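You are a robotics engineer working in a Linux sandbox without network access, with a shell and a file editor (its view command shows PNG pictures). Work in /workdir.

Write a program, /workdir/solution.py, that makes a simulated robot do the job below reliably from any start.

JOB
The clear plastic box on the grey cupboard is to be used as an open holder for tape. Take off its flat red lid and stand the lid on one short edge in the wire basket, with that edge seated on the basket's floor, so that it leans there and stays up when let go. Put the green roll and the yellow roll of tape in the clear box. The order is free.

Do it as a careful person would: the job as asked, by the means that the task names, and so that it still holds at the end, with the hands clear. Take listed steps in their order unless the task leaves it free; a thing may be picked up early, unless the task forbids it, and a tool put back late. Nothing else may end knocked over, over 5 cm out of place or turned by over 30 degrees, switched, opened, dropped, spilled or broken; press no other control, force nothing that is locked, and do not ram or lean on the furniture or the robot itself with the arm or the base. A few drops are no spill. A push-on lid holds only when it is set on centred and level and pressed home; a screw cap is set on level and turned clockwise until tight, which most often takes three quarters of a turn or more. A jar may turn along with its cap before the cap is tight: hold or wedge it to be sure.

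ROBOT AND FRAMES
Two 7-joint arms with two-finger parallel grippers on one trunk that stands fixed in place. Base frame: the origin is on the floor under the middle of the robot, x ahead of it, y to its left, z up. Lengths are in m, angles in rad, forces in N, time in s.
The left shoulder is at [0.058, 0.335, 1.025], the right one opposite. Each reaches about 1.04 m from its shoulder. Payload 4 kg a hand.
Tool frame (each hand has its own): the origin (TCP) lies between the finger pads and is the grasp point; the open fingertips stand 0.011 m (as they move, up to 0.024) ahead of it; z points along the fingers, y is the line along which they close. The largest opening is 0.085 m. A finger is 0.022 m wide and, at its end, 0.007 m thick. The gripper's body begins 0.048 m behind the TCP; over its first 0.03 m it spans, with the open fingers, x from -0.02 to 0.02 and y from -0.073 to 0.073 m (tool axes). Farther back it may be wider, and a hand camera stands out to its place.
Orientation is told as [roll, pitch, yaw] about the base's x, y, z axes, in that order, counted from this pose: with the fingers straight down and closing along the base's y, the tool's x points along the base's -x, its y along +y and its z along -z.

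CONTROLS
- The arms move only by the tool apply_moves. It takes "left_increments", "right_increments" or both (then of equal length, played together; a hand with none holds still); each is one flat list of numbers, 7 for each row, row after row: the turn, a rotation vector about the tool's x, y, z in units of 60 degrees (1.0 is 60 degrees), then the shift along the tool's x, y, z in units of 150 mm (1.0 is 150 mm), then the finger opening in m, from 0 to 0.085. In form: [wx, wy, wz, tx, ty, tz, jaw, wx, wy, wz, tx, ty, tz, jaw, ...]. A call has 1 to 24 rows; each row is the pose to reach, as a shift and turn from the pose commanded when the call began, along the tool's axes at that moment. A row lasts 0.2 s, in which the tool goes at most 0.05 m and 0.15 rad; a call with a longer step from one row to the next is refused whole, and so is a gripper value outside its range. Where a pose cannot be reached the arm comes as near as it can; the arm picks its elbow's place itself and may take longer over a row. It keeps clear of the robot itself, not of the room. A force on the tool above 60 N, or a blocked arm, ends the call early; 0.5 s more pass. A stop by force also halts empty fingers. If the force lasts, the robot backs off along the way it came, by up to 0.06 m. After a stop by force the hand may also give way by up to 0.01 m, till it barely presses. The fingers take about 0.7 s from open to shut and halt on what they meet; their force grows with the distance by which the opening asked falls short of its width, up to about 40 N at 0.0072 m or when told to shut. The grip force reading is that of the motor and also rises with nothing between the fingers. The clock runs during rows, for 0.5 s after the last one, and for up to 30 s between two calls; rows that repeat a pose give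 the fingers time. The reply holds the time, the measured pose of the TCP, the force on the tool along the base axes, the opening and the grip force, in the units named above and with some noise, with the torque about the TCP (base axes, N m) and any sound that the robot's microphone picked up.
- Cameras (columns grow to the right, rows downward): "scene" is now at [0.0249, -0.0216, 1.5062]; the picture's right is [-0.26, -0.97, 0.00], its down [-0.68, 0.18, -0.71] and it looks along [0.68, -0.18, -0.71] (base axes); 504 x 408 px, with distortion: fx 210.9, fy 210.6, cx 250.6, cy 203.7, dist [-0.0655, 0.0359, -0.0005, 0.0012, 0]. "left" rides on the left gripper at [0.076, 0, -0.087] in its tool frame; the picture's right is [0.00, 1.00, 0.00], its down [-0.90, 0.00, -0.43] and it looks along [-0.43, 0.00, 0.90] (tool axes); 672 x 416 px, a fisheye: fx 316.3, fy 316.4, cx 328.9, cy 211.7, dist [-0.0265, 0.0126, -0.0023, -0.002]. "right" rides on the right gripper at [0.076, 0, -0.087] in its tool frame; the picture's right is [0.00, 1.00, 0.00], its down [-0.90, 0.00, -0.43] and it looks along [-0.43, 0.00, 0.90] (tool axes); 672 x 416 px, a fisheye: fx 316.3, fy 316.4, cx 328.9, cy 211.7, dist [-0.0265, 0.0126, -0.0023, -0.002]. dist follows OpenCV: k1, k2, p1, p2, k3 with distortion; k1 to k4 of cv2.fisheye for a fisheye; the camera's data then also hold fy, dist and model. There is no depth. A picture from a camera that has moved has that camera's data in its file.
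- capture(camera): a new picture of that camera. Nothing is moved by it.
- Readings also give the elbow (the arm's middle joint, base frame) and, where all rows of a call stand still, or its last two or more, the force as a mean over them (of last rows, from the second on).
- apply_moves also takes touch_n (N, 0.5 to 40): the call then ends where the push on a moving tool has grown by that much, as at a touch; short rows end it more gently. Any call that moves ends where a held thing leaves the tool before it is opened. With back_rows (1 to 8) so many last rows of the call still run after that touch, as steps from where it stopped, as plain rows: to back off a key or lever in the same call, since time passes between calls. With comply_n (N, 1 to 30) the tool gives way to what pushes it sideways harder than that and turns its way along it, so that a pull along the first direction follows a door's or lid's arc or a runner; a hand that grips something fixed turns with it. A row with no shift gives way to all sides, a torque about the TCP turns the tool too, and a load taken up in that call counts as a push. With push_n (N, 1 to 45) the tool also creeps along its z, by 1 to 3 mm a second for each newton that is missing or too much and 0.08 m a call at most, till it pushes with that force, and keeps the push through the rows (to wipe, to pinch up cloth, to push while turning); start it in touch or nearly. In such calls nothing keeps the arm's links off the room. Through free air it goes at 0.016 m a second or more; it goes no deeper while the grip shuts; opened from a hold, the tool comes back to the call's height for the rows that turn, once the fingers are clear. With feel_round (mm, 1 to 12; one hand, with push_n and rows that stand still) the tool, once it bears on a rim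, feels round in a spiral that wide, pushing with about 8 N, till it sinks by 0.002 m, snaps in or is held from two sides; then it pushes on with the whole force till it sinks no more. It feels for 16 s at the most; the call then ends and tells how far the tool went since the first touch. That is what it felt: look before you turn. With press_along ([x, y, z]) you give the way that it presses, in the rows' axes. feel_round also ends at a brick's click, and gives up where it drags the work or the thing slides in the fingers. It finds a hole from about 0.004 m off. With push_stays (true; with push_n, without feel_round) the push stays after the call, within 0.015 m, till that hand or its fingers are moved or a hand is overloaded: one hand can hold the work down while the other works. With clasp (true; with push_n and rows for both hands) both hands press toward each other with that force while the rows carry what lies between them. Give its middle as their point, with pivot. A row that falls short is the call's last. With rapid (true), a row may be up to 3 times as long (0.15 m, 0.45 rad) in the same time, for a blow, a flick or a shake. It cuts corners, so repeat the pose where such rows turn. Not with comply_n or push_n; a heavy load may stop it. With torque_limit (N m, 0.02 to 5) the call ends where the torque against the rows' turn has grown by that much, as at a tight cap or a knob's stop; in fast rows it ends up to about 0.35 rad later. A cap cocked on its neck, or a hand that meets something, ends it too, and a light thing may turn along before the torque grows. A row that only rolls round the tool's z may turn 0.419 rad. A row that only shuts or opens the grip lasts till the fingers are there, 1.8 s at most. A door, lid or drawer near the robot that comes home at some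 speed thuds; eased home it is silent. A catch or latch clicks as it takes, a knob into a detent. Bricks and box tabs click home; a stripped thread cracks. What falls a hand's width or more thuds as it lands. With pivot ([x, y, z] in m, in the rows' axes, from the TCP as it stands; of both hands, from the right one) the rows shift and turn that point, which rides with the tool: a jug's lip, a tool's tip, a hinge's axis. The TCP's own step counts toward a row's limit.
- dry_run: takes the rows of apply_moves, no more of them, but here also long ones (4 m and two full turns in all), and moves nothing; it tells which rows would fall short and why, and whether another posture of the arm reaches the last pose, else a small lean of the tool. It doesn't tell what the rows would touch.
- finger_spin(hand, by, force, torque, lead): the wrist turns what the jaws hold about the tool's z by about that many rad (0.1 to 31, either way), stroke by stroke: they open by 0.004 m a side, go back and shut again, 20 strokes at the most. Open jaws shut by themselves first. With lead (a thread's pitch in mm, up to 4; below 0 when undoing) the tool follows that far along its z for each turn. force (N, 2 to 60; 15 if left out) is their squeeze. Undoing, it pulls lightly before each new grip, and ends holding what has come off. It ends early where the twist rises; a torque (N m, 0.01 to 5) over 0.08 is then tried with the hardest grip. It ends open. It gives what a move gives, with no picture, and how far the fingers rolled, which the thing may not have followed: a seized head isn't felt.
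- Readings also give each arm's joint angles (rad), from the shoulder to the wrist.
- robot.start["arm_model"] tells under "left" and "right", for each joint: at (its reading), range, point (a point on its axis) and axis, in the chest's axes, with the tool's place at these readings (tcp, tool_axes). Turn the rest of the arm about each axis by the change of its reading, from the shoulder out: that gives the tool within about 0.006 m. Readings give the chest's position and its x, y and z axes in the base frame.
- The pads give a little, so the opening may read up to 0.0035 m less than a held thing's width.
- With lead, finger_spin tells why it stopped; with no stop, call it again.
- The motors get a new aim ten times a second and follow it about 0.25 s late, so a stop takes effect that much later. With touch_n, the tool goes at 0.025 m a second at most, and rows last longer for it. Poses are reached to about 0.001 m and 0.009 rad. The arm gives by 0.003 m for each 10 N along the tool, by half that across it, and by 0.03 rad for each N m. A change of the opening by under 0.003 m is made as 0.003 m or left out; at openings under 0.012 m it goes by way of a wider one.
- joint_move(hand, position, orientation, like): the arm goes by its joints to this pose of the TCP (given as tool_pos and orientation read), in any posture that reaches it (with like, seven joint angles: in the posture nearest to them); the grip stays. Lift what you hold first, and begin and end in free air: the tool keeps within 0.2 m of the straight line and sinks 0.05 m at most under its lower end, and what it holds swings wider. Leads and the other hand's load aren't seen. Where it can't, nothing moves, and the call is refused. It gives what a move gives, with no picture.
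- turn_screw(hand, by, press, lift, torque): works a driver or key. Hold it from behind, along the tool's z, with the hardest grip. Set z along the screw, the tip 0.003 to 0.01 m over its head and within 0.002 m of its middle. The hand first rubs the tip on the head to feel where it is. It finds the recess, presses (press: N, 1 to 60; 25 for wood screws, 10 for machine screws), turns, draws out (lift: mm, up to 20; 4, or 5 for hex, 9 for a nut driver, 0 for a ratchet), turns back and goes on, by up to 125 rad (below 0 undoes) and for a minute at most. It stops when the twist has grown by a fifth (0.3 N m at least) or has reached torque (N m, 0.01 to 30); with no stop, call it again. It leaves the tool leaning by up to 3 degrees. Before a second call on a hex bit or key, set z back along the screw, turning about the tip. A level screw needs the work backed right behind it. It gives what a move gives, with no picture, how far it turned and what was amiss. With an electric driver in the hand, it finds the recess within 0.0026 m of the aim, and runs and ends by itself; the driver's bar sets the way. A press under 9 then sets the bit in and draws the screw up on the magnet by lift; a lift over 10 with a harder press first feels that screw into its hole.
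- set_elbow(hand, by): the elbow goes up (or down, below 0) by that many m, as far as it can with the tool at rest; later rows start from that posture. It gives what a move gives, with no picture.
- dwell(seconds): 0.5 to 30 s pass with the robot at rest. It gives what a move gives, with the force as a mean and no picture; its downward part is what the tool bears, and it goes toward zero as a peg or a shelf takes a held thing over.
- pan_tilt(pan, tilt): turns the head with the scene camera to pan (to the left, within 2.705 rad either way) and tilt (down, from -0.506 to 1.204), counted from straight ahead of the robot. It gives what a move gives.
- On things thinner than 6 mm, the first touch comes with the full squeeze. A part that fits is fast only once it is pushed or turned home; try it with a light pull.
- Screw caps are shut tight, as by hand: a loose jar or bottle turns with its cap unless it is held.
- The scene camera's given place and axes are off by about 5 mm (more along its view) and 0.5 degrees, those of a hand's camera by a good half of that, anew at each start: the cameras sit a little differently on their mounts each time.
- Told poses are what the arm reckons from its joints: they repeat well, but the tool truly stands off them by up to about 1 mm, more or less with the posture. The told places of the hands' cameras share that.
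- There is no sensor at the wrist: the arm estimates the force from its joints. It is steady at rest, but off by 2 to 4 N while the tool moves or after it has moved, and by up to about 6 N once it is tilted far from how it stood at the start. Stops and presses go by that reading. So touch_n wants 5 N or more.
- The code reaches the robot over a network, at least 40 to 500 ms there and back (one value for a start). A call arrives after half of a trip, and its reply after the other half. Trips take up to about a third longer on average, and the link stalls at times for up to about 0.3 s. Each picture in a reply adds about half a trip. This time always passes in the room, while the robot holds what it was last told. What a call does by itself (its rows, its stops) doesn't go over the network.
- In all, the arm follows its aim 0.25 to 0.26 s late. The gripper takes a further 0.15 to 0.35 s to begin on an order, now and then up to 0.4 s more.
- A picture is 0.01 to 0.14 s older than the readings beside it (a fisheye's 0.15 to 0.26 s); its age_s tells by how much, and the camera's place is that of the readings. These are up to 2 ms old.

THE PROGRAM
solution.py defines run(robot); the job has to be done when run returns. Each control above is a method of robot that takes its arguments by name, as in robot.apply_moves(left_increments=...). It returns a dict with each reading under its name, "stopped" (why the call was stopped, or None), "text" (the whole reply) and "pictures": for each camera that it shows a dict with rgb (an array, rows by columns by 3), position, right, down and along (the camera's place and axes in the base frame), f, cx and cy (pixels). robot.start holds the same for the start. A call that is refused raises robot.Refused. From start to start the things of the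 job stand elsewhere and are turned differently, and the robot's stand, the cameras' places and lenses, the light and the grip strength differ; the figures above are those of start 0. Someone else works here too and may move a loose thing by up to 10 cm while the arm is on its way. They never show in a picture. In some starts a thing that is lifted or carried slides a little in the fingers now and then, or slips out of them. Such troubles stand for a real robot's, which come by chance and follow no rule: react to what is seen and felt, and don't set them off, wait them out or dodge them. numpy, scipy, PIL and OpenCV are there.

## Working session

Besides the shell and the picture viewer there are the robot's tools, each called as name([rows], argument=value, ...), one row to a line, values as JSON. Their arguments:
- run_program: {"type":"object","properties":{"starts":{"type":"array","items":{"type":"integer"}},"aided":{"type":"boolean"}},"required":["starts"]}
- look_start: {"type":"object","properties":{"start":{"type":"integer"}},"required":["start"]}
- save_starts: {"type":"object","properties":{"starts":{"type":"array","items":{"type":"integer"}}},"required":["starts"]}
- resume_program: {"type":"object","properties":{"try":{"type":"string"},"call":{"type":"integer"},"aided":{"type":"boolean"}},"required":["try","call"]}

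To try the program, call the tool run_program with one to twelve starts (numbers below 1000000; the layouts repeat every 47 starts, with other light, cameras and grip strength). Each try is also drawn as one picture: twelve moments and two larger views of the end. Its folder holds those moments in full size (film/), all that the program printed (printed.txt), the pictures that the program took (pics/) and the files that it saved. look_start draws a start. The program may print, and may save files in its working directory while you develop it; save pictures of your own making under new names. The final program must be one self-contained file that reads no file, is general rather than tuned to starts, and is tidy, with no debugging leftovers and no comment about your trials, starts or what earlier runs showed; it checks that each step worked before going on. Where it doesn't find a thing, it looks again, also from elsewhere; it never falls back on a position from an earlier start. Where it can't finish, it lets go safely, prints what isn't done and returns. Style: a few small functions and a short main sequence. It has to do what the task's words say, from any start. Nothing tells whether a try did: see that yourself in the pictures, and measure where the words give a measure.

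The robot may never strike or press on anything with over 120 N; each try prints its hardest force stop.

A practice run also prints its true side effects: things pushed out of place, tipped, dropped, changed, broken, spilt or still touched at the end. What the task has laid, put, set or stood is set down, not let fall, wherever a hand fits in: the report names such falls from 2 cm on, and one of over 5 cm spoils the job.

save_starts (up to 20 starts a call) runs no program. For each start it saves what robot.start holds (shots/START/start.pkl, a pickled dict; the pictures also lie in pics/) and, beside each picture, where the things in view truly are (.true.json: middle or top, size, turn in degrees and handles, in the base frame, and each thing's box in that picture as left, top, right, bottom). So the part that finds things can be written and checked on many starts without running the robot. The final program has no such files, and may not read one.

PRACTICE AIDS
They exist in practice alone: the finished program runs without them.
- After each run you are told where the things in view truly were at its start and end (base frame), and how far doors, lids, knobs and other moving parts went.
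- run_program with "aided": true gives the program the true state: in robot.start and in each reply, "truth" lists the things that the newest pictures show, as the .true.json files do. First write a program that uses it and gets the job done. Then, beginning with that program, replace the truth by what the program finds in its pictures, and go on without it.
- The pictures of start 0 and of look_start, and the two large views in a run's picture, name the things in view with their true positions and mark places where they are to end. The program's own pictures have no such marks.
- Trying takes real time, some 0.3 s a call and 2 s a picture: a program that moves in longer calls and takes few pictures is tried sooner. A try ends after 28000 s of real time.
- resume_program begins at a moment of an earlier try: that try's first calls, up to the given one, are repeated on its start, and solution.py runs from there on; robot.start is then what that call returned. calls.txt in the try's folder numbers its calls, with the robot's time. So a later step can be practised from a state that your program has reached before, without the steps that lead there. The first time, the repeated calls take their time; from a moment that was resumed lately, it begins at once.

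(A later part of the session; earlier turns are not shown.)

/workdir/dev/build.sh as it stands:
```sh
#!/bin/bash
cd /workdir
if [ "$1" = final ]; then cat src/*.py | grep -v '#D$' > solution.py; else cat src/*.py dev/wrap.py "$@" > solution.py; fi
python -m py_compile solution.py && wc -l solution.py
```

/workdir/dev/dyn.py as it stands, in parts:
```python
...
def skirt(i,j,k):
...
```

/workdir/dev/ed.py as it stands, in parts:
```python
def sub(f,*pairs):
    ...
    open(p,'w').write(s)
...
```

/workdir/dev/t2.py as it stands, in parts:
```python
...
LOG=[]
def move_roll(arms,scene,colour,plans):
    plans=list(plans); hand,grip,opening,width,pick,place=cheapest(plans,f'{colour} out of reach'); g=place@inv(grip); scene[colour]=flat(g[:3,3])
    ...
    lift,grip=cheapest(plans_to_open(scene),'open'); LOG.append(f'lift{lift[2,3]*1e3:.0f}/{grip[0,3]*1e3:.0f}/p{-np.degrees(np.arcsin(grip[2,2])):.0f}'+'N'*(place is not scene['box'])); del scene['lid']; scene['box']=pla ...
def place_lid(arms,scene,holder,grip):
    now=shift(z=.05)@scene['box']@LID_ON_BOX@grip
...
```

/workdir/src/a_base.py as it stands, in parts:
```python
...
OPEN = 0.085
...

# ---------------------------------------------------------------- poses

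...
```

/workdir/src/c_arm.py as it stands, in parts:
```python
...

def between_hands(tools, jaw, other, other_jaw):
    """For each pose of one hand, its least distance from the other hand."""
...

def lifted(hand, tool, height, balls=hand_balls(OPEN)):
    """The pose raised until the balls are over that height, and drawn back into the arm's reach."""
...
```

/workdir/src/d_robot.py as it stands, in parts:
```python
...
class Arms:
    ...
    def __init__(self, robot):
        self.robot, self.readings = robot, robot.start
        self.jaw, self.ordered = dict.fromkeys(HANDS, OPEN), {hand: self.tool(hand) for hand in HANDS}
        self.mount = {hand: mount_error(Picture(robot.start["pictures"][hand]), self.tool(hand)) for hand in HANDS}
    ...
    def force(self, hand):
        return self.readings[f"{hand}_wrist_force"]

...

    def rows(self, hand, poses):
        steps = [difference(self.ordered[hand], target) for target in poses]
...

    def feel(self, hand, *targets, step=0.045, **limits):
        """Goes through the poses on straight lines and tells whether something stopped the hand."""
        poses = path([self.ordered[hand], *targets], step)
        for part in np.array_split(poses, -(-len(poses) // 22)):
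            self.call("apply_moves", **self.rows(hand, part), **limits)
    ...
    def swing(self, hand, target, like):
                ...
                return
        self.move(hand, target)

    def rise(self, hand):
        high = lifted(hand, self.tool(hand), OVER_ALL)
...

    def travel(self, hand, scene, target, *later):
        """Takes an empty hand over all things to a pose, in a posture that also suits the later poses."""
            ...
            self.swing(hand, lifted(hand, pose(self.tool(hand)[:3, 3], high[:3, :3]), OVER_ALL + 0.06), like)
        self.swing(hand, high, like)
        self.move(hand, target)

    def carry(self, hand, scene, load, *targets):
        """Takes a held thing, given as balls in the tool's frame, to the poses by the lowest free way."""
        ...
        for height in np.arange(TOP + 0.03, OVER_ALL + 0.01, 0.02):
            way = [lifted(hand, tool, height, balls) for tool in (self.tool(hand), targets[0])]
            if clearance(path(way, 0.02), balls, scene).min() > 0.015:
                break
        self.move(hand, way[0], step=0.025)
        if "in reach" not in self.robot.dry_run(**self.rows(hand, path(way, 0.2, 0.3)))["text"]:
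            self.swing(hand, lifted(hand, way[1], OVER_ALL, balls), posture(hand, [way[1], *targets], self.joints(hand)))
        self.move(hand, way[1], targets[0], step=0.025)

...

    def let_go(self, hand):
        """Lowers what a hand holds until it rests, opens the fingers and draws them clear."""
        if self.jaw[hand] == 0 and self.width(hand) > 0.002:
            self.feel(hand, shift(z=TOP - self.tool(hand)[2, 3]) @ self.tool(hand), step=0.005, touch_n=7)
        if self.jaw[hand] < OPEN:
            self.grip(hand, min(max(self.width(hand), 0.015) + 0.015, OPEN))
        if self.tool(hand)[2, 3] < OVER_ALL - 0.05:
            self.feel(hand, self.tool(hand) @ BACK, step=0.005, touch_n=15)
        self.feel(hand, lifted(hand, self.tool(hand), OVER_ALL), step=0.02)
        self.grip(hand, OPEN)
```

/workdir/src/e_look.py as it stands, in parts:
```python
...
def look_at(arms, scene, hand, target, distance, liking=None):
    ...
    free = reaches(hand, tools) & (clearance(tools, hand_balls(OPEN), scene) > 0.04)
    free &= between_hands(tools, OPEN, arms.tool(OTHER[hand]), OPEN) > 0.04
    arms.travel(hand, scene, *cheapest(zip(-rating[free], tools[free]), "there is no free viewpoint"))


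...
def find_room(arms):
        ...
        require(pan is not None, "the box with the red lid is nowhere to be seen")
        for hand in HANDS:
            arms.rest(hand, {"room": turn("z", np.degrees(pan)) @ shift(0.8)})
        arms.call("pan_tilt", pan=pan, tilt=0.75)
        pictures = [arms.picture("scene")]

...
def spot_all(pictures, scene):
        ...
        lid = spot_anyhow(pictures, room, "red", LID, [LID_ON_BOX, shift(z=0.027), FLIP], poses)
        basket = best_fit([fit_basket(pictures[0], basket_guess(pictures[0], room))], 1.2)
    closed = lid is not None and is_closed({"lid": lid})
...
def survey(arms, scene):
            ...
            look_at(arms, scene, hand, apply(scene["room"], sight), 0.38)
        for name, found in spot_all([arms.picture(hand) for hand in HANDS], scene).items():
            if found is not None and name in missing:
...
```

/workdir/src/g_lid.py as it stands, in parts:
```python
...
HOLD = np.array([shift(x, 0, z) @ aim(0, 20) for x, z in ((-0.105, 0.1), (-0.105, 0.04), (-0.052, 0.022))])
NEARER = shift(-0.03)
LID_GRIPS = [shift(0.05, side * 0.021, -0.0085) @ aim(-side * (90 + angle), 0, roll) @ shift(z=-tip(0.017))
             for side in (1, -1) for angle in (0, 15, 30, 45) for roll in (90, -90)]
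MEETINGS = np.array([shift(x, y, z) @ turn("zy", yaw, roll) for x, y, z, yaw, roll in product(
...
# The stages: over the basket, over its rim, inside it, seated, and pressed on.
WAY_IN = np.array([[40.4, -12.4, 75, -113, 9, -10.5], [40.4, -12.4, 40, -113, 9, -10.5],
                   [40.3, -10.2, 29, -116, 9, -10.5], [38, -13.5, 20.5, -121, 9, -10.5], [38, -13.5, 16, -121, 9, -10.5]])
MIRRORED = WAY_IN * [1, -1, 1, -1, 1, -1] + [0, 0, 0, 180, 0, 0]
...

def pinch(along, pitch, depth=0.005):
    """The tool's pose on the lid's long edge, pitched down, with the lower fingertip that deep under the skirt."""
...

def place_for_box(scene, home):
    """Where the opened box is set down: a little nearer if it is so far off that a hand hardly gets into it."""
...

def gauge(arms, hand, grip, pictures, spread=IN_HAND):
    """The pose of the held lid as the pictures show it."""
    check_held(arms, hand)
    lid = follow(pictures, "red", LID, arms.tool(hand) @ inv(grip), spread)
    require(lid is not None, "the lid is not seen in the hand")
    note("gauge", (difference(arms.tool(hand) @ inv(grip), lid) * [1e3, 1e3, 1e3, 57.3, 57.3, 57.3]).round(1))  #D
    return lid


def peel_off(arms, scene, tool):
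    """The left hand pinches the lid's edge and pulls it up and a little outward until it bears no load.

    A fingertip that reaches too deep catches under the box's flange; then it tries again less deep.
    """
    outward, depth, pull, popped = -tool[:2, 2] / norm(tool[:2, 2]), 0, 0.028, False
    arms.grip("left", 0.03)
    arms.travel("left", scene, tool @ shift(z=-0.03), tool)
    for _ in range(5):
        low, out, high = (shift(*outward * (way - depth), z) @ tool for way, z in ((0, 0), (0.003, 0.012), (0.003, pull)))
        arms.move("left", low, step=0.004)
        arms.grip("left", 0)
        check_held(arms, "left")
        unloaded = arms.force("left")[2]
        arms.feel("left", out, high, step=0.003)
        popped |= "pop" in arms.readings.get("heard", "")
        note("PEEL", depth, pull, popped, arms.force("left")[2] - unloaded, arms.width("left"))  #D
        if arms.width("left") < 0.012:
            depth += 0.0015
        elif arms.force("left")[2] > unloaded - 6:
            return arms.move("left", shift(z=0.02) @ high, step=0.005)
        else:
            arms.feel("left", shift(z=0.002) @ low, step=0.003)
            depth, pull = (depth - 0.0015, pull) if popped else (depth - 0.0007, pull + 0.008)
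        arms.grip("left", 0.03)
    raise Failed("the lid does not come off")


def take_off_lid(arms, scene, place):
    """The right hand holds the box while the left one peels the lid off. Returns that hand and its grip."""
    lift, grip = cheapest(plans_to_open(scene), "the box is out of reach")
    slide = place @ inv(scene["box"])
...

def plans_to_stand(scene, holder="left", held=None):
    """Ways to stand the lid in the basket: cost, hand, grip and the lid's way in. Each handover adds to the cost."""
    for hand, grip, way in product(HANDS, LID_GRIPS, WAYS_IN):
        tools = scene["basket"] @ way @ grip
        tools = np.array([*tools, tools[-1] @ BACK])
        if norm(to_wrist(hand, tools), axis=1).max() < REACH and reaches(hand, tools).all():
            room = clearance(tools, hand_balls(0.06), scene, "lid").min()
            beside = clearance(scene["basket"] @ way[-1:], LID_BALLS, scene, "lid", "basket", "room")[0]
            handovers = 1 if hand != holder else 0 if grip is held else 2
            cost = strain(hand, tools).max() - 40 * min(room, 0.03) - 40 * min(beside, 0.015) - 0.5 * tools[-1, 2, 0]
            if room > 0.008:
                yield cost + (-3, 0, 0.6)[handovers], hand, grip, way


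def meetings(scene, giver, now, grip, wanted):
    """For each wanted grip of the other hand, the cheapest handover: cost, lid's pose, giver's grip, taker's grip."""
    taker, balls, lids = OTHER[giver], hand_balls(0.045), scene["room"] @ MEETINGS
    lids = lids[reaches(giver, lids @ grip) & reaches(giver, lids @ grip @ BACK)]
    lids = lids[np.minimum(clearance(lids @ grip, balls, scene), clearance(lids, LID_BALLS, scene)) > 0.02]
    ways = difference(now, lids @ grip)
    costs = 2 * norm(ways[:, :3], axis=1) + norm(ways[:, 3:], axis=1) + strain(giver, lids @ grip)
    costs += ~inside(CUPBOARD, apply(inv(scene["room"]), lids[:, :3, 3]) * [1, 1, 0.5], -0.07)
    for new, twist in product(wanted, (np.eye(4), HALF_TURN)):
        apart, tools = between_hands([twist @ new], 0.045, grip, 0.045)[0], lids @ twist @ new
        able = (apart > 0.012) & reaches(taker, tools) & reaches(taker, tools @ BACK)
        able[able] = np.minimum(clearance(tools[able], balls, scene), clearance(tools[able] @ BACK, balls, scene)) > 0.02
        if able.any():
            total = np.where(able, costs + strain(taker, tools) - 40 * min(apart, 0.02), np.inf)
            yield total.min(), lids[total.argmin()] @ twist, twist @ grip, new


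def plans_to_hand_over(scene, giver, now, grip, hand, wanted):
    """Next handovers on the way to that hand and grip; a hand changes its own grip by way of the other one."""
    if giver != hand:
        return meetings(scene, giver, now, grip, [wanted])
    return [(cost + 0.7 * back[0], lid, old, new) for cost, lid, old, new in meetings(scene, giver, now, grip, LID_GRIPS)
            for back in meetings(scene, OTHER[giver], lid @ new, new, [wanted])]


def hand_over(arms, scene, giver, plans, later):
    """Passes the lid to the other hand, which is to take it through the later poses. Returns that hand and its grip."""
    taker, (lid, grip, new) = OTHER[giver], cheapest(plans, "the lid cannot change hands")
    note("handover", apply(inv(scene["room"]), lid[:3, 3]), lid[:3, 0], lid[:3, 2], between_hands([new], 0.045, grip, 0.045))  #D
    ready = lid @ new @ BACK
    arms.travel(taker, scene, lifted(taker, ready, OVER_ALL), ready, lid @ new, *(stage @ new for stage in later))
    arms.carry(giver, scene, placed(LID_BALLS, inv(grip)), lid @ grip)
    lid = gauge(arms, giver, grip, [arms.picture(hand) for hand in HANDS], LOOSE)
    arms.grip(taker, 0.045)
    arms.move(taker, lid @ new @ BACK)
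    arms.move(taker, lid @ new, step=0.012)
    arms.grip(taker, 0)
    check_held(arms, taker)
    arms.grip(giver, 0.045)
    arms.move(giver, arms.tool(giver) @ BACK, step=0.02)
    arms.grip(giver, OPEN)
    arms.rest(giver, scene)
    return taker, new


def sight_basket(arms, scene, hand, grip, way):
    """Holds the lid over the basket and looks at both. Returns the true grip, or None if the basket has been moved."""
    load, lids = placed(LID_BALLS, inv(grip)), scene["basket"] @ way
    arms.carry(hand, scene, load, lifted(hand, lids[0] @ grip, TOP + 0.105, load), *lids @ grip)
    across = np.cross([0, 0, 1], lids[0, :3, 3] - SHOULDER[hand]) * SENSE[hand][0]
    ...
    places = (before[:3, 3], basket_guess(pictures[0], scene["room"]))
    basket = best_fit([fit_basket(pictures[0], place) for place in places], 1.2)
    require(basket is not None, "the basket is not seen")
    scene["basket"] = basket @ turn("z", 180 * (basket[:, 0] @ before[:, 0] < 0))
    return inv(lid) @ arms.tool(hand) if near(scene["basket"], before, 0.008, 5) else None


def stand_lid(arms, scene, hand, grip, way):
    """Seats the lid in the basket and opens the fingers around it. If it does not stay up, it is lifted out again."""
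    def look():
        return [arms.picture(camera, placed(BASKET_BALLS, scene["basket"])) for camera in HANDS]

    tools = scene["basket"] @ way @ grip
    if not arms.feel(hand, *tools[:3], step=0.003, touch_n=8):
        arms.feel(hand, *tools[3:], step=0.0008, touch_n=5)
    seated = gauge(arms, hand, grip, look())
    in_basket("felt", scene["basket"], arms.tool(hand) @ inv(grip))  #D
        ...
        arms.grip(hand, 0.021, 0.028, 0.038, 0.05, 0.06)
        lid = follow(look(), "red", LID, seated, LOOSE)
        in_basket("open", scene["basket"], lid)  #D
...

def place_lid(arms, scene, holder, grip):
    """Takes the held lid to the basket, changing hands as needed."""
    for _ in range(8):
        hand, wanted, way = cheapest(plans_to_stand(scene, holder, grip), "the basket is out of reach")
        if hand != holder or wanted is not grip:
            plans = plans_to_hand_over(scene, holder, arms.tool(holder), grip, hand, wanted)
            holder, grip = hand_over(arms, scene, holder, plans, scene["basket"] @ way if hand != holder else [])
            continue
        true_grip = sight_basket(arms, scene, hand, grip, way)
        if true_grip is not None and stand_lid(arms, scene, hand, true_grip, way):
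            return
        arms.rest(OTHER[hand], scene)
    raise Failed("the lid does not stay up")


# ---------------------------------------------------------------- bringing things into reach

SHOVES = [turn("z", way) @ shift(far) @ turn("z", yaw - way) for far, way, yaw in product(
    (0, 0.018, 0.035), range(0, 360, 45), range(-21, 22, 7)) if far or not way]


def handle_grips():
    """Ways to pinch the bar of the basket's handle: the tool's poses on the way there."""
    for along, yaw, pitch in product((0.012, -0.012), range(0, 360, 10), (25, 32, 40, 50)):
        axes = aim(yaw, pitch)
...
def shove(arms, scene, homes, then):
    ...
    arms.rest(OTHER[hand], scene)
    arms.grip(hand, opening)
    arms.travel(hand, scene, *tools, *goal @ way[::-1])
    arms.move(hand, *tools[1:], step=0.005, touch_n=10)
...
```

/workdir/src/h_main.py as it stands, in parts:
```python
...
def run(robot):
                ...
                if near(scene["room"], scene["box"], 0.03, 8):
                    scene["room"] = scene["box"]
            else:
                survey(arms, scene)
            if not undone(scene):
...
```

```bash
cd /workdir && cp -r src dev/src_040 && cat > /tmp/e.py <<'EOF'
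exec(open('/workdir/dev/ed.py').read())
block('src/c_arm','def between_hands','def lifted','''def apart(first, second):
    """The least distance between two sets of balls."""
    return (norm(first[:, None, :3] - second[:, :3], axis=-1) - first[:, 3:] - second[:, 3]).min()


def arm_balls(hand, joints):
    """The forearm and the open hand as balls at these joint angles."""
    balls = placed(hand_balls(OPEN), forward(hand, joints[None])[0])
    elbow = LINKS[0] * joint_pair(*(joints * SENSE[hand])[:2])[0, :, 2]
    forearm = SHOULDER[hand] + np.linspace(elbow, to_wrist(hand, forward(hand, joints[None])[0]), 7)
    return np.vstack([balls, np.c_[forearm, np.full(7, 0.05)]])


''')
sub('src/d_robot','''        self.robot, self.readings = robot, robot.start
''','''        self.robot, self.readings, self.furniture = robot, robot.start, {}
''',
'''    def feel(self, hand, *targets, step=0.045, **limits):
        """Goes through the poses on straight lines and tells whether something stopped the hand."""
        poses = path([self.ordered[hand], *targets], step)
''','''    def can_go(self, hand, target):
        """Whether the arm can follow the straight line to a pose."""
        return "in reach" in self.robot.dry_run(**self.rows(hand, path([self.ordered[hand], target], 0.2, 0.3)))["text"]

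    def feel(self, hand, *targets, step=0.025, **limits):
        """Goes through the poses on straight lines and tells whether something stopped the hand."""
        poses = path([self.ordered[hand], *targets], step)
        room = clearance(np.array([self.ordered[hand], *poses]), hand_balls(self.width(hand)), self.furniture)
        require(limits or room.min() > min(room[0], 0) - 0.002, f"the {hand} hand would run into the furniture")
''',
'''                return
        self.move(hand, target)
''','''                return
        require(self.can_go(hand, target), f"the {hand} hand finds no way")
        self.move(hand, target)
''',
'''        self.move(hand, way[0], step=0.025)
        if "in reach" not in self.robot.dry_run(**self.rows(hand, path(way, 0.2, 0.3)))["text"]:
''','''        self.move(hand, way[0])
        if clearance(path(way, 0.02), balls, self.furniture).min() < 0.002 or not self.can_go(hand, way[1]):
''',
'''targets[0], step=0.025)''','''targets[0])''',
'''        """Lowers what a hand holds until it rests, opens the fingers and draws them clear."""
        if self.jaw[hand] == 0 and self.width(hand) > 0.002:
            self.feel(hand, shift(z=TOP - self.tool(hand)[2, 3]) @ self.tool(hand), step=0.005, touch_n=7)
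        if self.jaw[hand] < OPEN:
            self.grip(hand, min(max(self.width(hand), 0.015) + 0.015, OPEN))
        if self.tool(hand)[2, 3] < OVER_ALL - 0.05:
            self.feel(hand, self.tool(hand) @ BACK, step=0.005, touch_n=15)
        self.feel(hand, lifted(hand, self.tool(hand), OVER_ALL), step=0.02)
        self.grip(hand, OPEN)
''','''        """Opens the fingers, draws them clear and parks the arm, as far as it can."""
        if self.jaw[hand] < OPEN:
            self.grip(hand, min(max(self.width(hand), 0.015) + 0.015, OPEN))
        if self.tool(hand)[2, 3] < OVER_ALL:
            self.feel(hand, self.tool(hand) @ BACK, step=0.005, touch_n=15)
        with suppress(Failed):
            self.rest(hand, scene)
        self.grip(hand, OPEN)

    def set_down(self, hand):
        """Lowers what a hand holds until it rests."""
        if self.jaw[hand] == 0 and self.width(hand) > 0.002:
            self.feel(hand, shift(z=TOP - self.tool(hand)[2, 3]) @ self.tool(hand), step=0.005, touch_n=7)
''','def let_go(self, hand)','def let_go(self, hand, scene)')
sub('src/e_look','''    free &= between_hands(tools, OPEN, arms.tool(OTHER[hand]), OPEN) > 0.04
    arms.travel(hand, scene, *cheapest(zip(-rating[free], tools[free]), "there is no free viewpoint"))
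''','''    other = arm_balls(OTHER[hand], arms.joints(OTHER[hand]))
    for poses in (tools, np.array([lifted(hand, tool, OVER_ALL) for tool in tools])):
        free[free] = [apart(arm_balls(hand, joints), other) > 0.06 for joints in inverse(hand, poses)[free]]
    for tool in tools[free][np.argsort(-rating[free])][:25:8]:
        with suppress(Failed):
            return arms.travel(hand, scene, tool)
    raise Failed("there is no free viewpoint")
''','''basket_guess(pictures[0], room))], 1.2)''','''basket_guess(pictures[0], room))], 1)''')

block('src/g_lid','def pinch','def place_for_box','''def pinch(along, depth=0.005):
    """The tool's pose on the lid's long edge, with the lower fingertip that deep under the skirt."""
    return shift(along, 0.049 - depth, -0.0085) @ aim(-90, 0, -90) @ shift(z=-tip(0.017))


def plans_to_open(scene):
    """Ways to peel the lid off: cost, how the held box is tipped on its far edge to give the left hand room, the grip."""
    holds = scene["box"] @ HOLD
    if reaches("right", holds).all() and clearance(holds, hand_balls(OPEN), scene, "lid", "box", *ROLLS).min() > 0.004:
        for angle, along in product(range(12, 37, 3), (-0.025, 0)):
            tipped, grip = shift(0, -0.038) @ turn("x", angle) @ shift(0, 0.038), pinch(along)
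            tools = scene["box"] @ tipped @ LID_ON_BOX @ np.array([grip @ shift(z=-0.03), grip])
            if reaches("left", tools).all() and clearance(tools, hand_balls(0.03), scene, "lid", "box").min() > 0.006:
                return [(0.02 * angle + strain("right", holds).max() + strain("left", tools).max(), tipped, grip)]
    return []


''')
block('src/g_lid','def gauge','def plans_to_stand','''def gauge(arms, hand, grip, pictures, spread=IN_HAND):
    """The pose of the held lid as the pictures show it."""
    check_held(arms, hand)
    lid = follow(pictures, "red", LID, arms.tool(hand) @ inv(grip), spread)
    require(lid is not None, "the lid is not seen in the hand")
    note("gauge", (difference(arms.tool(hand) @ inv(grip), lid) * [1e3, 1e3, 1e3, 57.3, 57.3, 57.3]).round(1))  #D
    return lid


def peel_off(arms, lid, grip):
    """The left hand pinches the lid's edge and pulls it up until it bears no load.

    A fingertip that reaches too deep catches under the box's flange; then it tries again less deep.
    """
    depth, pull, popped = 0, 0.028, False
    for _ in range(5):
        low, out, high = (lid @ shift(0, y - depth, z) @ grip for y, z in ((0, 0), (0.002, 0.012), (0.002, pull)))
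        arms.move("left", low, step=0.004)
        arms.grip("left", 0)
        check_held(arms, "left")
        unloaded = arms.force("left") @ lid[:3, 2]
        arms.feel("left", out, high, step=0.003)
        popped |= "pop" in arms.readings.get("heard", "")
        note("PEEL", depth, pull, popped, arms.force("left") @ lid[:3, 2] - unloaded, arms.width("left"))  #D
        if arms.width("left") < 0.012:
            depth += 0.0012
        elif arms.force("left") @ lid[:3, 2] > unloaded - 6:
            return arms.move("left", shift(z=0.025) @ high, step=0.005)
        else:
            arms.feel("left", shift(z=0.002) @ low, step=0.003)
            depth, pull = (depth - 0.0012, pull) if popped else (depth - 0.0007, pull + 0.008)
        arms.grip("left", 0.03)
    raise Failed("the lid does not come off")


def take_off_lid(arms, scene, place):
    """The right hand holds the box while the left one peels the lid off. Returns that hand and its grip."""
    tipped, grip = cheapest(plans_to_open(scene), "the box is out of reach")
    slide = place @ inv(scene["box"])
    arms.travel("right", scene, *scene["box"] @ HOLD)
    lid = follow(arms.both_pictures(), "red", LID, scene["box"] @ LID_ON_BOX, IN_HAND)
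    require(lid is not None and near(box_under(lid), scene["box"], 0.008, 4), "the box is no longer there")
    box = box_under(lid)
    arms.move("right", *box @ HOLD[1:], step=0.005, touch_n=15)
    require(0.07 < arms.grip("right", 0) < 0.083, "the fingers missed the box")
    arms.move("right", box @ tipped @ HOLD[2], step=0.004)
    arms.travel("left", scene, *(box @ tipped @ LID_ON_BOX @ grip @ shift(z=z) for z in (-0.03, 0)), jaw=0.03)
    lid = follow(arms.both_pictures(), "red", LID, box @ tipped @ LID_ON_BOX, IN_HAND)
    require(lid is not None and near(lid, box @ tipped @ LID_ON_BOX, 0.008, 4), "the box slipped")
    note("open", tipped[2, 1], grip[0, 3], "off", difference(box @ tipped @ LID_ON_BOX, lid) * [1e3, 1e3, 1e3, 57.3, 57.3, 57.3])  #D
    peel_off(arms, lid, grip)
    del scene["lid"]
    scene["box"] = slide @ box
    arms.move("right", shift(z=0.003) @ scene["box"] @ HOLD[2], step=0.004)
    arms.feel("right", scene["box"] @ HOLD[2], step=0.002, touch_n=8)
    arms.grip("right", OPEN)
    arms.move("right", *scene["box"] @ HOLD[1::-1], step=0.012)
    return "left", inv(gauge(arms, "left", grip, arms.both_pictures(), LOOSE)) @ arms.tool("left")


''')
block('src/g_lid','def plans_to_stand','def plans_to_hand_over','''def plans_to_stand(scene, holder="left", held=None):
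    """Ways to stand the lid in the basket: cost, hand, grip and the lid's way in. Handovers add to the cost."""
    grips = [(0.6 * (hand == holder), hand, grip) for hand, grip in product(HANDS, LID_GRIPS)]
    if held is not None and any(near(held, grip, 0.015, 15) for grip in LID_GRIPS):
        grips.append((-3, holder, held))
    for (cost, hand, grip), way in product(grips, WAYS_IN):
        tools = scene["basket"] @ way @ grip
        tools = np.array([*tools, tools[-1] @ BACK])
        if norm(to_wrist(hand, tools), axis=1).max() < REACH and reaches(hand, tools).all():
            room = clearance(tools, hand_balls(0.06), scene, "lid").min()
            beside = clearance(scene["basket"] @ way[-1:], LID_BALLS, scene, "lid", "basket", "room")[0]
            cost += strain(hand, tools).max() - 40 * min(room, 0.03) - 40 * min(beside, 0.015) - 0.5 * tools[-1, 2, 0]
            if room > (0.004 if grip is held else 0.008):
                yield cost, hand, grip, way


def can_take(scene, hand, tools, margin):
    """For each pose on the held lid, whether that hand gets there."""
    able = reaches(hand, tools) & reaches(hand, tools @ BACK)
    for back in (np.eye(4), BACK):
        able[able] = clearance(tools[able] @ back, PINCHING, scene) > margin
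    return able


def meetings(scene, giver, now, grip, wanted):
    """For each wanted grip of the other hand, the cheapest handover: cost, lid's pose, giver's grip, taker's grip."""
    taker, lids = OTHER[giver], scene["room"] @ MEETINGS
    lids = lids[can_take(scene, giver, lids @ grip, 0.02)]
    lids = lids[clearance(lids, LID_BALLS, scene) > 0.02]
    ways = difference(now, lids @ grip)
    costs = 2 * norm(ways[:, :3], axis=1) + norm(ways[:, 3:], axis=1) + strain(giver, lids @ grip)
    costs += ~inside(CUPBOARD, apply(inv(scene["room"]), lids[:, :3, 3]) * [1, 1, 0.5], -0.07)
    for new, twist in product(wanted, (np.eye(4), HALF_TURN)):
        gap, tools = apart(placed(PINCHING, twist @ new), placed(PINCHING, grip)), lids @ twist @ new
        able = (gap > 0.012) & can_take(scene, taker, tools, 0.025)
        if able.any():
            total = np.where(able, costs + strain(taker, tools) - 40 * min(gap, 0.02), np.inf)
            yield total.min(), lids[total.argmin()] @ twist, twist @ grip, new


''')
block('src/g_lid','def hand_over','def sight_basket','''def hand_over(arms, scene, giver, plans, later):
    """Passes the lid to the other hand, which is to take it through the later poses. Returns its holder and grip."""
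    taker, (lid, grip, new) = OTHER[giver], cheapest(plans, "the lid cannot change hands")
    note("handover", apply(inv(scene["room"]), lid[:3, 3]), lid[:3, 0], lid[:3, 2])  #D
    ready = lid @ new @ BACK
    arms.travel(taker, scene, lifted(taker, ready, OVER_ALL), ready, lid @ new, *(stage @ new for stage in later))
    arms.carry(giver, scene, placed(LID_BALLS, inv(grip)), lid @ grip)
    lid = gauge(arms, giver, grip, arms.both_pictures(), LOOSE)
    grip = inv(lid) @ arms.tool(giver)
    if apart(placed(PINCHING, new), placed(PINCHING, grip)) < 0.007 or not can_take(scene, taker, lid @ new[None], 0.008):
        note("EV replan")  #D
        arms.rest(taker, scene)
        return giver, grip
    arms.grip(taker, 0.045)
    arms.move(taker, lid @ new @ BACK, lid @ new, step=0.012)
    arms.grip(taker, 0)
    check_held(arms, taker)
    arms.grip(giver, 0.045)
    arms.feel(giver, arms.tool(giver) @ BACK, step=0.005, touch_n=15)
    arms.grip(giver, OPEN)
    return taker, new


''')
sub('src/g_lid','''Returns the true grip, or None if the basket has been moved."""''','''Returns the true grip."""''',
'''    return inv(lid) @ arms.tool(hand) if near(scene["basket"], before, 0.008, 5) else None
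''','''    return inv(lid) @ arms.tool(hand)
''','for place in places], 1.2)','for place in places], 1)',
'''    def look():
        return [arms.picture(camera, placed(BASKET_BALLS, scene["basket"])) for camera in HANDS]

    tools = scene["basket"] @ way @ grip
''','''    tools, screen = scene["basket"] @ way @ grip, placed(BASKET_BALLS, scene["basket"])
''','gauge(arms, hand, grip, look())','gauge(arms, hand, grip, arms.both_pictures(screen))','follow(look(), ','follow(arms.both_pictures(screen), ',
'NEARER = shift(-0.03)\n','NEARER = shift(-0.03)\nPINCHING = hand_balls(0.045)\n',
'''np.array([[40.4, -12.4, 75, -113, 9, -10.5], [40.4, -12.4, 40, -113, 9, -10.5],
                   [40.3, -10.2, 29, -116, 9, -10.5], [38, -13.5, 20.5, -121, 9, -10.5], [38, -13.5, 16, -121, 9, -10.5]])''',
'''np.array([[*stage, 7.5, -10.8] for stage in ((40.2, -12.2, 75, -113), (40.2, -12.2, 40, -113),
                                                      (39.9, -10, 29, -116), (37.5, -13.2, 20, -121), (37.5, -13.2, 16, -121))])''')
block('src/g_lid','def place_lid','# -------','''def place_lid(arms, scene, holder, grip):
    """Takes the held lid to the basket, changing hands as needed."""
    for _ in range(10):
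        hand, wanted, way = cheapest(plans_to_stand(scene, holder, grip), "the basket is out of reach")
        basket = scene["basket"]
        try:
            if wanted is grip:
                grip = sight_basket(arms, scene, hand, grip, way)
                usable = any(plan[2] is grip and plan[3] is way for plan in plans_to_stand(scene, hand, grip))
                if usable and near(scene["basket"], basket, 0.008, 5) and stand_lid(arms, scene, hand, grip, way):
                    return
            else:
                plans = plans_to_hand_over(scene, holder, arms.tool(holder), grip, hand, wanted)
                holder, grip = hand_over(arms, scene, holder, plans, basket @ way if hand != holder else [])
            arms.rest(OTHER[holder], scene)
        except Failed as trouble:
            print("Trouble:", trouble)
            note("TROUBLE", trouble)  #D
            check_held(arms, holder)
            arms.let_go(OTHER[holder], scene)
    raise Failed("the lid does not stay up")


''')
sub('src/d_robot','''    def rows(self''','''    def both_pictures(self, *screens):
        return [self.picture(hand, *screens) for hand in HANDS]

    def rows(self''','''    def travel(self, hand, scene, target, *later):''','''    def travel(self, hand, scene, target, *later, jaw=OPEN):''',
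'''        self.swing(hand, high, like)
        self.move(hand, target)''','''        self.swing(hand, high, like)
        if jaw != self.jaw[hand]:
            self.grip(hand, jaw)
        self.move(hand, target)''','''return self.readings[f"{hand}_wrist_force"]''','''return np.array(self.readings[f"{hand}_wrist_force"])''')
sub('src/g_lid','''    arms.grip(hand, opening)
    arms.travel(hand, scene, *tools, *goal @ way[::-1])''','''    arms.travel(hand, scene, *tools, *goal @ way[::-1], jaw=opening)''')
sub('src/e_look','[arms.picture(hand) for hand in HANDS]','arms.both_pictures()')
block('src/f_rolls','def move_roll',None,'''def sight_box(arms, scene, hand):
    """The open box as the hand over it sees it, or else the other hand; None if neither does."""
    box = best_fit([fit_rim([arms.picture(hand)], scene["box"])], 0.3)
    if box is None or not near(box, scene["box"], 0.012, 6):
        look_at(arms, scene, OTHER[hand], scene["box"][:3, 3], 0.35)
        box = best_fit([fit_rim([arms.picture(OTHER[hand])], scene["box"])], 0.3)
        arms.rest(OTHER[hand], scene)
    return box


def move_roll(arms, scene, colour, plans):
    """Carries out the cheapest plan. If the box has been moved meanwhile, the roll goes back to where it lay."""
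    hand, grip, opening, width, pick, place = cheapest(plans, f"the {colour} roll is out of reach")
    note("roll plan", colour, hand, width, pick[2, 2], place[2, 2], (inv(scene["box"]) @ place @ inv(grip))[:3, 2:].T.ravel())  #D
    load, into_box = placed(ROLL_BALLS, inv(grip)), is_stored({**scene, colour: place @ inv(grip)}, colour)
    arms.rest(OTHER[hand], scene)
    arms.travel(hand, scene, lifted(hand, HOVER @ pick, 0), pick, HOVER @ pick, HOVER @ place, place)
    pick_roll(arms, scene, colour, hand, opening, width, pick)
    arms.carry(hand, scene, load, lifted(hand, HOVER @ place, 0), place)
    box = sight_box(arms, scene, hand) if into_box else scene["box"]
    if box is not None and near(box, scene["box"], 0.015, 8):
        note("EV", "b%.0f" % (1e3 * norm(difference(box, scene["box"])[:3])))  #D
        place, scene["box"] = box @ inv(scene["box"]) @ place, box
    else:
        note("EV putback")  #D
        place = pick
        arms.carry(hand, scene, load, lifted(hand, HOVER @ place, 0), place)
    require(abs(arms.width(hand) - width) < 0.006, f"the {colour} roll slipped")
    arms.feel(hand, shift(z=0.06) @ place, place, step=0.005, touch_n=8)
    arms.grip(hand, width + 0.003, width + 0.012)
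    scene[colour] = arms.tool(hand) @ inv(grip)
    arms.move(hand, shift(z=0.06) @ place, lifted(hand, HOVER @ place, 0), step=0.01)
    arms.rise(hand)
    arms.grip(hand, OPEN)

''')
sub('src/h_main','''                    scene["room"] = scene["box"]
''','''                    scene["room"] = scene["box"]
                arms.furniture = {"room": scene["room"]}
''','''            for hand in HANDS:
                arms.let_go(hand)
''','''            for hand in HANDS:
                arms.set_down(hand)
                arms.let_go(hand, scene)
''')
EOF
python /tmp/e.py && sed -i "s/LOG.append(f'lift{lift\[2,3\]\*1e3:.0f}.*+'N'/LOG.append(f'tip{np.degrees(np.arcsin(lift[2,1])):.0f}\/{grip[0,3]*1e3:.0f}'+'N'/" dev/t2.py && grep -n 'between_hands' src/*; (python dev/t2.py) 2>&1 | tail -40 | cut -c1-110
```

```text
0 1s tip12/-25N ho[-20,16,15] stand/r store:g/r/-2.4/t20 store:y/r/-0.8/t14
1 4s ASIDE:y/l/-3.3/t0 SHOVE:box/l/18/-21 tip12/-25 ho[-4,4,15] ho[-4,4,15] stand/l store:g/l/-2.8/t0 store:y/
2 1s tip12/-25 ho[-4,16,15] stand/r store:g/r/-2.6/t12 store:y/r/-1.3/t17
3 1s tip12/-25N ho[-4,16,15] stand/r store:g/r/-2.5/t14 store:y/r/-1.4/t17
4 3s tip12/-25N ho[-4,10,15] ho[-4,10,15] stand/l store:g/l/-2.2/t20 store:y/l/-0.8/t10
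5 1s ASIDE:y/r/-3.3/t0 tip12/-25N ho[-20,16,15] stand/r store:g/r/-2.5/t14 store:y/r/-1.4/t17
6 2s ASIDE:g/r/-3.2/t0 tip12/-25 ho[-4,16,15] stand/r store:g/r/-2.3/t25 store:y/l/-1.4/t14
7 1s tip12/-25 ho[-20,16,15] stand/r store:g/r/-2.6/t12 store:y/r/-1.3/t17
8 3s tip12/-25N ho[-4,4,15] ho[-4,4,15] stand/l store:g/l/-2.2/t20 store:y/l/0.7/t14
9 1s tip12/-25 ho[-4,16,15] stand/r store:g/l/-2.0/t16 store:y/l/-1.4/t14
10 4s ASIDE:g/r/-3.2/t0 tip12/-25N ho[-4,10,15] ho[-4,10,15] stand/l store:g/l/-2.2/t20 store:y/l/-0.8/t14
11 1s ASIDE:y/r/-3.2/t0 tip12/-25 ho[-4,16,15] stand/r store:g/r/-1.9/t17 store:y/r/-1.1/t12
12 1s tip12/-25 ho[-20,16,15] stand/r store:g/l/-2.5/t6 store:y/l/-1.1/t12
13 1s ASIDE:g/r/-3.2/t0 tip12/-25 ho[-20,16,15] stand/r store:g/r/-2.6/t14 store:y/r/-1.4/t14
14 4s tip12/-25N ho[-4,10,15] ho[-4,10,15] stand/l store:g/r/-2.6/t18 store:y/r/-1.3/t17
15 4s ASIDE:g/l/-3.3/t0 tip12/-25 ho[-4,10,15] ho[-4,4,15] stand/l store:g/l/-2.5/t6 store:y/l/-1.0/t14
16 4s SHOVE:box/l/0/-21 ASIDE:g/l/-3.1/t0 tip12/-25 ho[-12,4,15] ho[-12,4,15] stand/l store:g/l/-2.8/t0 store:
17 1s ASIDE:y/l/-3.3/t0 tip12/-25 ho[-4,16,15] stand/r store:g/r/-2.0/t16 store:y/r/-1.4/t14
18 1s tip12/-25N ho[-4,16,15] stand/r store:g/r/-2.3/t25 store:y/r/-0.8/t14
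19 4s ASIDE:g/r/-3.2/t0 tip12/-25N ho[-4,4,15] ho[-4,4,15] stand/l store:g/r/-2.5/t20 store:y/r/-0.8/t14
20 1s tip21/-25 ho[-4,16,15] stand/r store:g/r/-2.6/t18 store:y/r/-0.9/t14
21 1s tip12/-25 ho[-4,16,15] stand/r store:g/l/-1.5/t29 store:y/r/-0.9/t12
22 5s SHOVE:box/r/35/21 ASIDE:g/lW/-2.2/t0 tip12/-25 ho[-4,10,15] ho[-4,10,15] stand/l store:g/r/-2.2/t14 stor
23 1s tip12/-25 ho[-20,16,15] stand/r store:g/r/-2.6/t12 store:y/r/-1.4/t14
24 1s tip12/-25 ho[-20,16,15] stand/r store:g/r/-2.6/t12 store:y/l/-1.4/t14
25 2s ASIDE:y/r/-3.3/t0 tip12/-25 ho[-20,16,15] stand/r store:g/r/-2.5/t14 store:y/r/-1.1/t12
26 4s tip12/-25 ho[-4,10,15] ho[-4,10,15] stand/l store:g/r/-2.6/t18 store:y/r/-1.0/t17
27 1s ASIDE:y/r/-3.2/t0 tip18/-25 ho[-4,16,15] stand/r store:g/l/-2.6/t14 store:y/l/-1.4/t14
28 2s ASIDE:y/r/-3.2/t0 tip12/-25N ho[-4,16,15] stand/r store:g/r/-2.6/t12 store:y/r/-1.3/t17
29 1s ASIDE:y/r/-3.2/t0 tip12/-25 ho[-20,16,15] stand/r store:g/r/-2.6/t14 store:y/r/-1.4/t14
30 4s tip12/-25N ho[-4,10,15] ho[-4,10,15] stand/l store:g/r/-2.6/t12 store:y/r/-1.3/t17
31 1s ASIDE:y/r/-3.2/t0 tip12/-25N ho[-4,16,15] stand/r store:g/r/-2.2/t29 store:y/r/-0.8/t14
32 1s tip12/-25N ho[-20,16,15] stand/r store:g/l/-1.8/t24 store:y/r/-0.8/t14
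33 2s tip12/-25 ho[-4,16,15] stand/r store:g/l/-2.6/t14 store:y/l/-1.4/t14
```

```bash
cd /workdir && dev/build.sh && python -m pyflakes solution.py 2>&1 | head -5
```

```text
1282 solution.py
python3.13: No module named pyflakes
```

run_program(starts=[0,1,3,4,20,30], aided=true)

```text
start 0: the program ran to its end; ended at 280 s after 169 calls; force stops 0; side effects: none; picture: runs/041_start0/film.png
truly, at the start (base frame, m): store box middle [0.849, -0.03, 0.83], turned 45.0 degrees; lid middle [0.849, -0.03, 0.859], turned 45.0 degrees; wire basket middle [1.012, 0.067, 0.83], turned 124.0 degrees; insulating tape middle [0.673, 0.058, 0.809], turned -8.0 degrees; insulating tape middle [0.707, -0.272, 0.809], turned -174.0 degrees
truly, at the end (base frame, m): store box middle [0.828, -0.051, 0.83], turned 45.0 degrees; lid middle [0.979, 0.067, 0.894], turned -134.0 degrees; wire basket middle [1.013, 0.067, 0.83], turned 124.0 degrees; insulating tape middle [0.673, 0.058, 0.809], turned -8.0 degrees; insulating tape middle [0.707, -0.272, 0.809], turned -174.0 degrees
truly, parts that move: cleaner timer dial turns from 0 (shut) to 150 (open) degrees: 0 at the start, 0 to 0 on the way, 0 at the end; cleaner lid turns from 0 (shut) to 105 (open) degrees: -0 at the start, -0 to -0 on the way, -0 at the end; cleaner start key slides from 0 (shut) to 2 (open) mm: -0 at the start, -0 to -0 on the way, -0 at the end; right low cupboard door turns from 0 (shut) to 108 (open) degrees: 0 at the start, 0 to 0 on the way, 0 at the end
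Trouble: there is no free viewpoint
Trouble: there is no free viewpoint
Trouble: there is no free viewpoint
Trouble: there is no free viewpoint
Trouble: there is no free viewpoint
Trouble: there is no free viewpoint
Trouble: there is no free viewpoint
Trouble: there is no free viewpoint
Trouble: there is no free viewpoint
Trouble: the lid does not stay up
Trouble: not found: basket
Trouble: not found: basket
Not done: the lid is not standing in the basket; the green roll is not in the box; the yellow roll is not in the box

start 1: the program ran to its end; ended at 583 s after 309 calls; force stops 0; side effects: none; picture: runs/041_start1/film.png
truly, at the start (base frame, m): store box middle [0.623, 0.523, 0.83], turned 90.0 degrees; lid middle [0.623, 0.523, 0.859], turned 90.0 degrees; wire basket middle [0.757, 0.665, 0.83], turned -176.0 degrees; insulating tape middle [0.438, 0.591, 0.809], turned -157.0 degrees; insulating tape middle [0.583, 0.378, 0.809], turned -53.0 degrees; buffed ring middle [0.496, 0.635, 0.801], turned -160.0 degrees; buffed ring middle [0.507, 0.668, 0.801], turned 100.0 degrees; buffed ring middle [0.495, 0.703, 0.801], turned 0.0 degrees; cleaner timer dial middle [0.53, 0.833, 0.862], turned to 0.0 degrees (shut 0.0, open 150.0)
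truly, at the end (base frame, m): store box middle [0.612, 0.511, 0.83], turned 69.0 degrees; lid middle [0.736, 0.653, 0.9], turned 121.0 degrees; wire basket middle [0.757, 0.664, 0.83], turned -175.0 degrees; insulating tape middle [0.625, 0.547, 0.813], turned -133.0 degrees; insulating tape middle [0.601, 0.48, 0.813], turned -122.0 degrees; buffed ring middle [0.496, 0.635, 0.801], turned -160.0 degrees; buffed ring middle [0.507, 0.668, 0.801], turned 100.0 degrees; buffed ring middle [0.495, 0.703, 0.801], turned 0.0 degrees; cleaner timer dial middle [0.53, 0.833, 0.862], turned to 0.0 degrees (shut 0.0, open 150.0); cleaner lid middle [0.621, 0.873, 0.926], turned to -0.0 degrees (shut 0.0, open 105.0); ultrasonic cleaner middle [0.613, 0.873, 0.861], turned -90.0 degrees
truly, parts that move: cleaner timer dial turns from 0 (shut) to 150 (open) degrees: 0 at the start, 0 to 0 on the way, 0 at the end; cleaner lid turns from 0 (shut) to 105 (open) degrees: -0 at the start, -0 to -0 on the way, -0 at the end; right low cupboard door turns from 0 (shut) to 108 (open) degrees: 0 at the start, 0 to 0 on the way, 0 at the end; top drawer slides from 0 (shut) to 315 (open) mm: 0 at the start, 0 to 0 on the way, 0 at the end; cleaner start key slides from 0 (shut) to 2 (open) mm: -0 at the start, -0 to -0 on the way, -0 at the end
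Trouble: there is no free viewpoint
Trouble: there is no free viewpoint
Trouble: there is no free viewpoint
Trouble: there is no free viewpoint
Trouble: there is no free viewpoint
Trouble: there is no free viewpoint
Trouble: there is no free viewpoint
Trouble: there is no free viewpoint
Trouble: there is no free viewpoint
Trouble: the lid does not stay up
The job is done.

start 3: the program ran to its end; ended at 232 s after 112 calls; force stops 0; side effects: none; picture: runs/041_start3/film.png
truly, at the start (base frame, m): store box middle [0.826, -0.099, 0.83], turned 40.0 degrees; lid middle [0.826, -0.099, 0.859], turned 40.0 degrees; wire basket middle [1.002, -0.139, 0.83], turned -143.0 degrees; insulating tape middle [0.76, 0.023, 0.809], turned 29.0 degrees; insulating tape middle [0.514, -0.224, 0.809], turned 8.0 degrees
truly, at the end (base frame, m): store box middle [0.828, -0.103, 0.83], turned 44.0 degrees; lid middle [0.837, -0.113, 0.865], turned 44.0 degrees; wire basket middle [1.002, -0.139, 0.83], turned -143.0 degrees; insulating tape middle [0.76, 0.023, 0.809], turned 29.0 degrees; insulating tape middle [0.514, -0.224, 0.809], turned 8.0 degrees
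truly, parts that move: cleaner timer dial turns from 0 (shut) to 150 (open) degrees: 0 at the start, 0 to 0 on the way, 0 at the end; cleaner lid turns from 0 (shut) to 105 (open) degrees: -0 at the start, -0 to -0 on the way, -0 at the end; cleaner start key slides from 0 (shut) to 2 (open) mm: -0 at the start, -0 to -0 on the way, -0 at the end
Trouble: the left hand did not get there: out of reach
Trouble: not found: box
Trouble: not found: box
Not done: the lid is not standing in the basket; the green roll is not in the box; the yellow roll is not in the box

start 4: the program ran to its end; ended at 441 s after 206 calls; force stops 0; side effects: none; picture: runs/041_start4/film.png
truly, at the start (base frame, m): store box middle [0.835, 0.049, 0.83], turned 48.0 degrees; lid middle [0.835, 0.049, 0.859], turned 48.0 degrees; wire basket middle [0.91, 0.183, 0.83], turned -132.0 degrees; insulating tape middle [0.756, 0.138, 0.809], turned 37.0 degrees; insulating tape middle [0.624, 0.089, 0.809], turned -94.0 degrees
truly, at the end (base frame, m): store box middle [0.811, 0.026, 0.83], turned 48.0 degrees; lid middle [0.932, 0.192, 0.901], turned 134.0 degrees; wire basket middle [0.908, 0.177, 0.83], turned -129.0 degrees; insulating tape middle [0.839, 0.053, 0.813], turned 22.0 degrees; insulating tape middle [0.785, -0.002, 0.813], turned -146.0 degrees; buffed ring middle [0.815, 0.218, 0.801], turned 158.0 degrees; buffed ring middle [0.846, 0.235, 0.801], turned 58.0 degrees; buffed ring middle [0.859, 0.269, 0.801], turned -42.0 degrees; cleaner timer dial middle [0.972, 0.342, 0.862], turned to 0.0 degrees (shut 0.0, open 150.0); cleaner lid middle [1.067, 0.311, 0.926], turned to -0.0 degrees (shut 0.0, open 105.0); ultrasonic cleaner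 middle [1.061, 0.317, 0.861], turned -132.0 degrees
truly, parts that move: cleaner timer dial turns from 0 (shut) to 150 (open) degrees: 0 at the start, 0 to 0 on the way, 0 at the end; cleaner lid turns from 0 (shut) to 105 (open) degrees: -0 at the start, -0 to -0 on the way, -0 at the end; right low cupboard door turns from 0 (shut) to 108 (open) degrees: 0 at the start, 0 to 0 on the way, 0 at the end; cleaner start key slides from 0 (shut) to 2 (open) mm: -0 at the start, -0 to -0 on the way, -0 at the end
The job is done.

start 20: the program ran to its end; ended at 207 s after 90 calls; force stops 0; side effects: none; picture: runs/041_start20/film.png
truly, at the start (base frame, m): store box middle [0.825, -0.137, 0.83], turned 38.0 degrees; lid middle [0.825, -0.137, 0.859], turned 38.0 degrees; wire basket middle [0.754, -0.003, 0.83], turned -44.0 degrees; insulating tape middle [0.673, -0.067, 0.809], turned -31.0 degrees; insulating tape middle [0.593, -0.113, 0.809], turned -123.0 degrees
truly, at the end (base frame, m): store box middle [0.83, -0.155, 0.83], turned 54.0 degrees; lid middle [0.842, -0.163, 0.865], turned 54.0 degrees; wire basket middle [0.754, -0.003, 0.83], turned -44.0 degrees; insulating tape middle [0.673, -0.067, 0.809], turned -31.0 degrees; insulating tape middle [0.593, -0.113, 0.809], turned -123.0 degrees
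truly, parts that move: cleaner timer dial turns from 0 (shut) to 150 (open) degrees: 0 at the start, 0 to 0 on the way, 0 at the end; cleaner lid turns from 0 (shut) to 105 (open) degrees: -0 at the start, -0 to -0 on the way, -0 at the end; cleaner start key slides from 0 (shut) to 2 (open) mm: -0 at the start, -0 to -0 on the way, -0 at the end; right low cupboard door turns from 0 (shut) to 108 (open) degrees: 0 at the start, 0 to 0 on the way, 0 at the end
Trouble: the left hand did not get there: out of reach
Trouble: the left hand did not get there: out of reach
Not done: the lid is not standing in the basket; the green roll is not in the box; the yellow roll is not in the box

start 30: the program ran to its end; ended at 372 s after 173 calls; force stops 0; side effects: none; picture: runs/041_start30/film.png
truly, at the start (base frame, m): store box middle [0.831, -0.104, 0.83], turned 40.0 degrees; lid middle [0.831, -0.104, 0.859], turned 40.0 degrees; wire basket middle [0.926, 0.017, 0.83], turned -140.0 degrees; insulating tape middle [0.65, -0.04, 0.809], turned -151.0 degrees; insulating tape middle [0.59, -0.174, 0.809], turned 155.0 degrees
truly, at the end (base frame, m): store box middle [0.808, -0.123, 0.83], turned 39.0 degrees; lid middle [0.899, 0.009, 0.9], turned 118.0 degrees; wire basket middle [0.926, 0.019, 0.83], turned -140.0 degrees; insulating tape middle [0.836, -0.098, 0.813], turned -132.0 degrees; insulating tape middle [0.779, -0.144, 0.813], turned -70.0 degrees; buffed ring middle [0.836, 0.065, 0.801], turned 150.0 degrees; buffed ring middle [0.869, 0.078, 0.801], turned 50.0 degrees; buffed ring middle [0.888, 0.11, 0.801], turned -50.0 degrees; cleaner timer dial middle [1.01, 0.166, 0.862], turned to 0.0 degrees (shut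 0.0, open 150.0); cleaner lid middle [1.099, 0.121, 0.926], turned to -0.0 degrees (shut 0.0, open 105.0); ultrasonic cleaner middle [1.094, 0.127, 0.861], turned -140.0 degrees; cleaner start key middle [1.072, 0.204, 0.856], slid to -0.0 (shut 0.0, open 0.002)
truly, parts that move: cleaner lid turns from 0 (shut) to 105 (open) degrees: -0 at the start, -0 to -0 on the way, -0 at the end; cleaner timer dial turns from 0 (shut) to 150 (open) degrees: 0 at the start, 0 to 0 on the way, 0 at the end; cleaner start key slides from 0 (shut) to 2 (open) mm: -0 at the start, -0 to -0 on the way, -0 at the end; right low cupboard door turns from 0 (shut) to 108 (open) degrees: 0 at the start, 0 to 0 on the way, 0 at the end; top drawer slides from 0 (shut) to 315 (open) mm: 0 at the start, 0 to 0 on the way, 0 at the end
The job is done.
```

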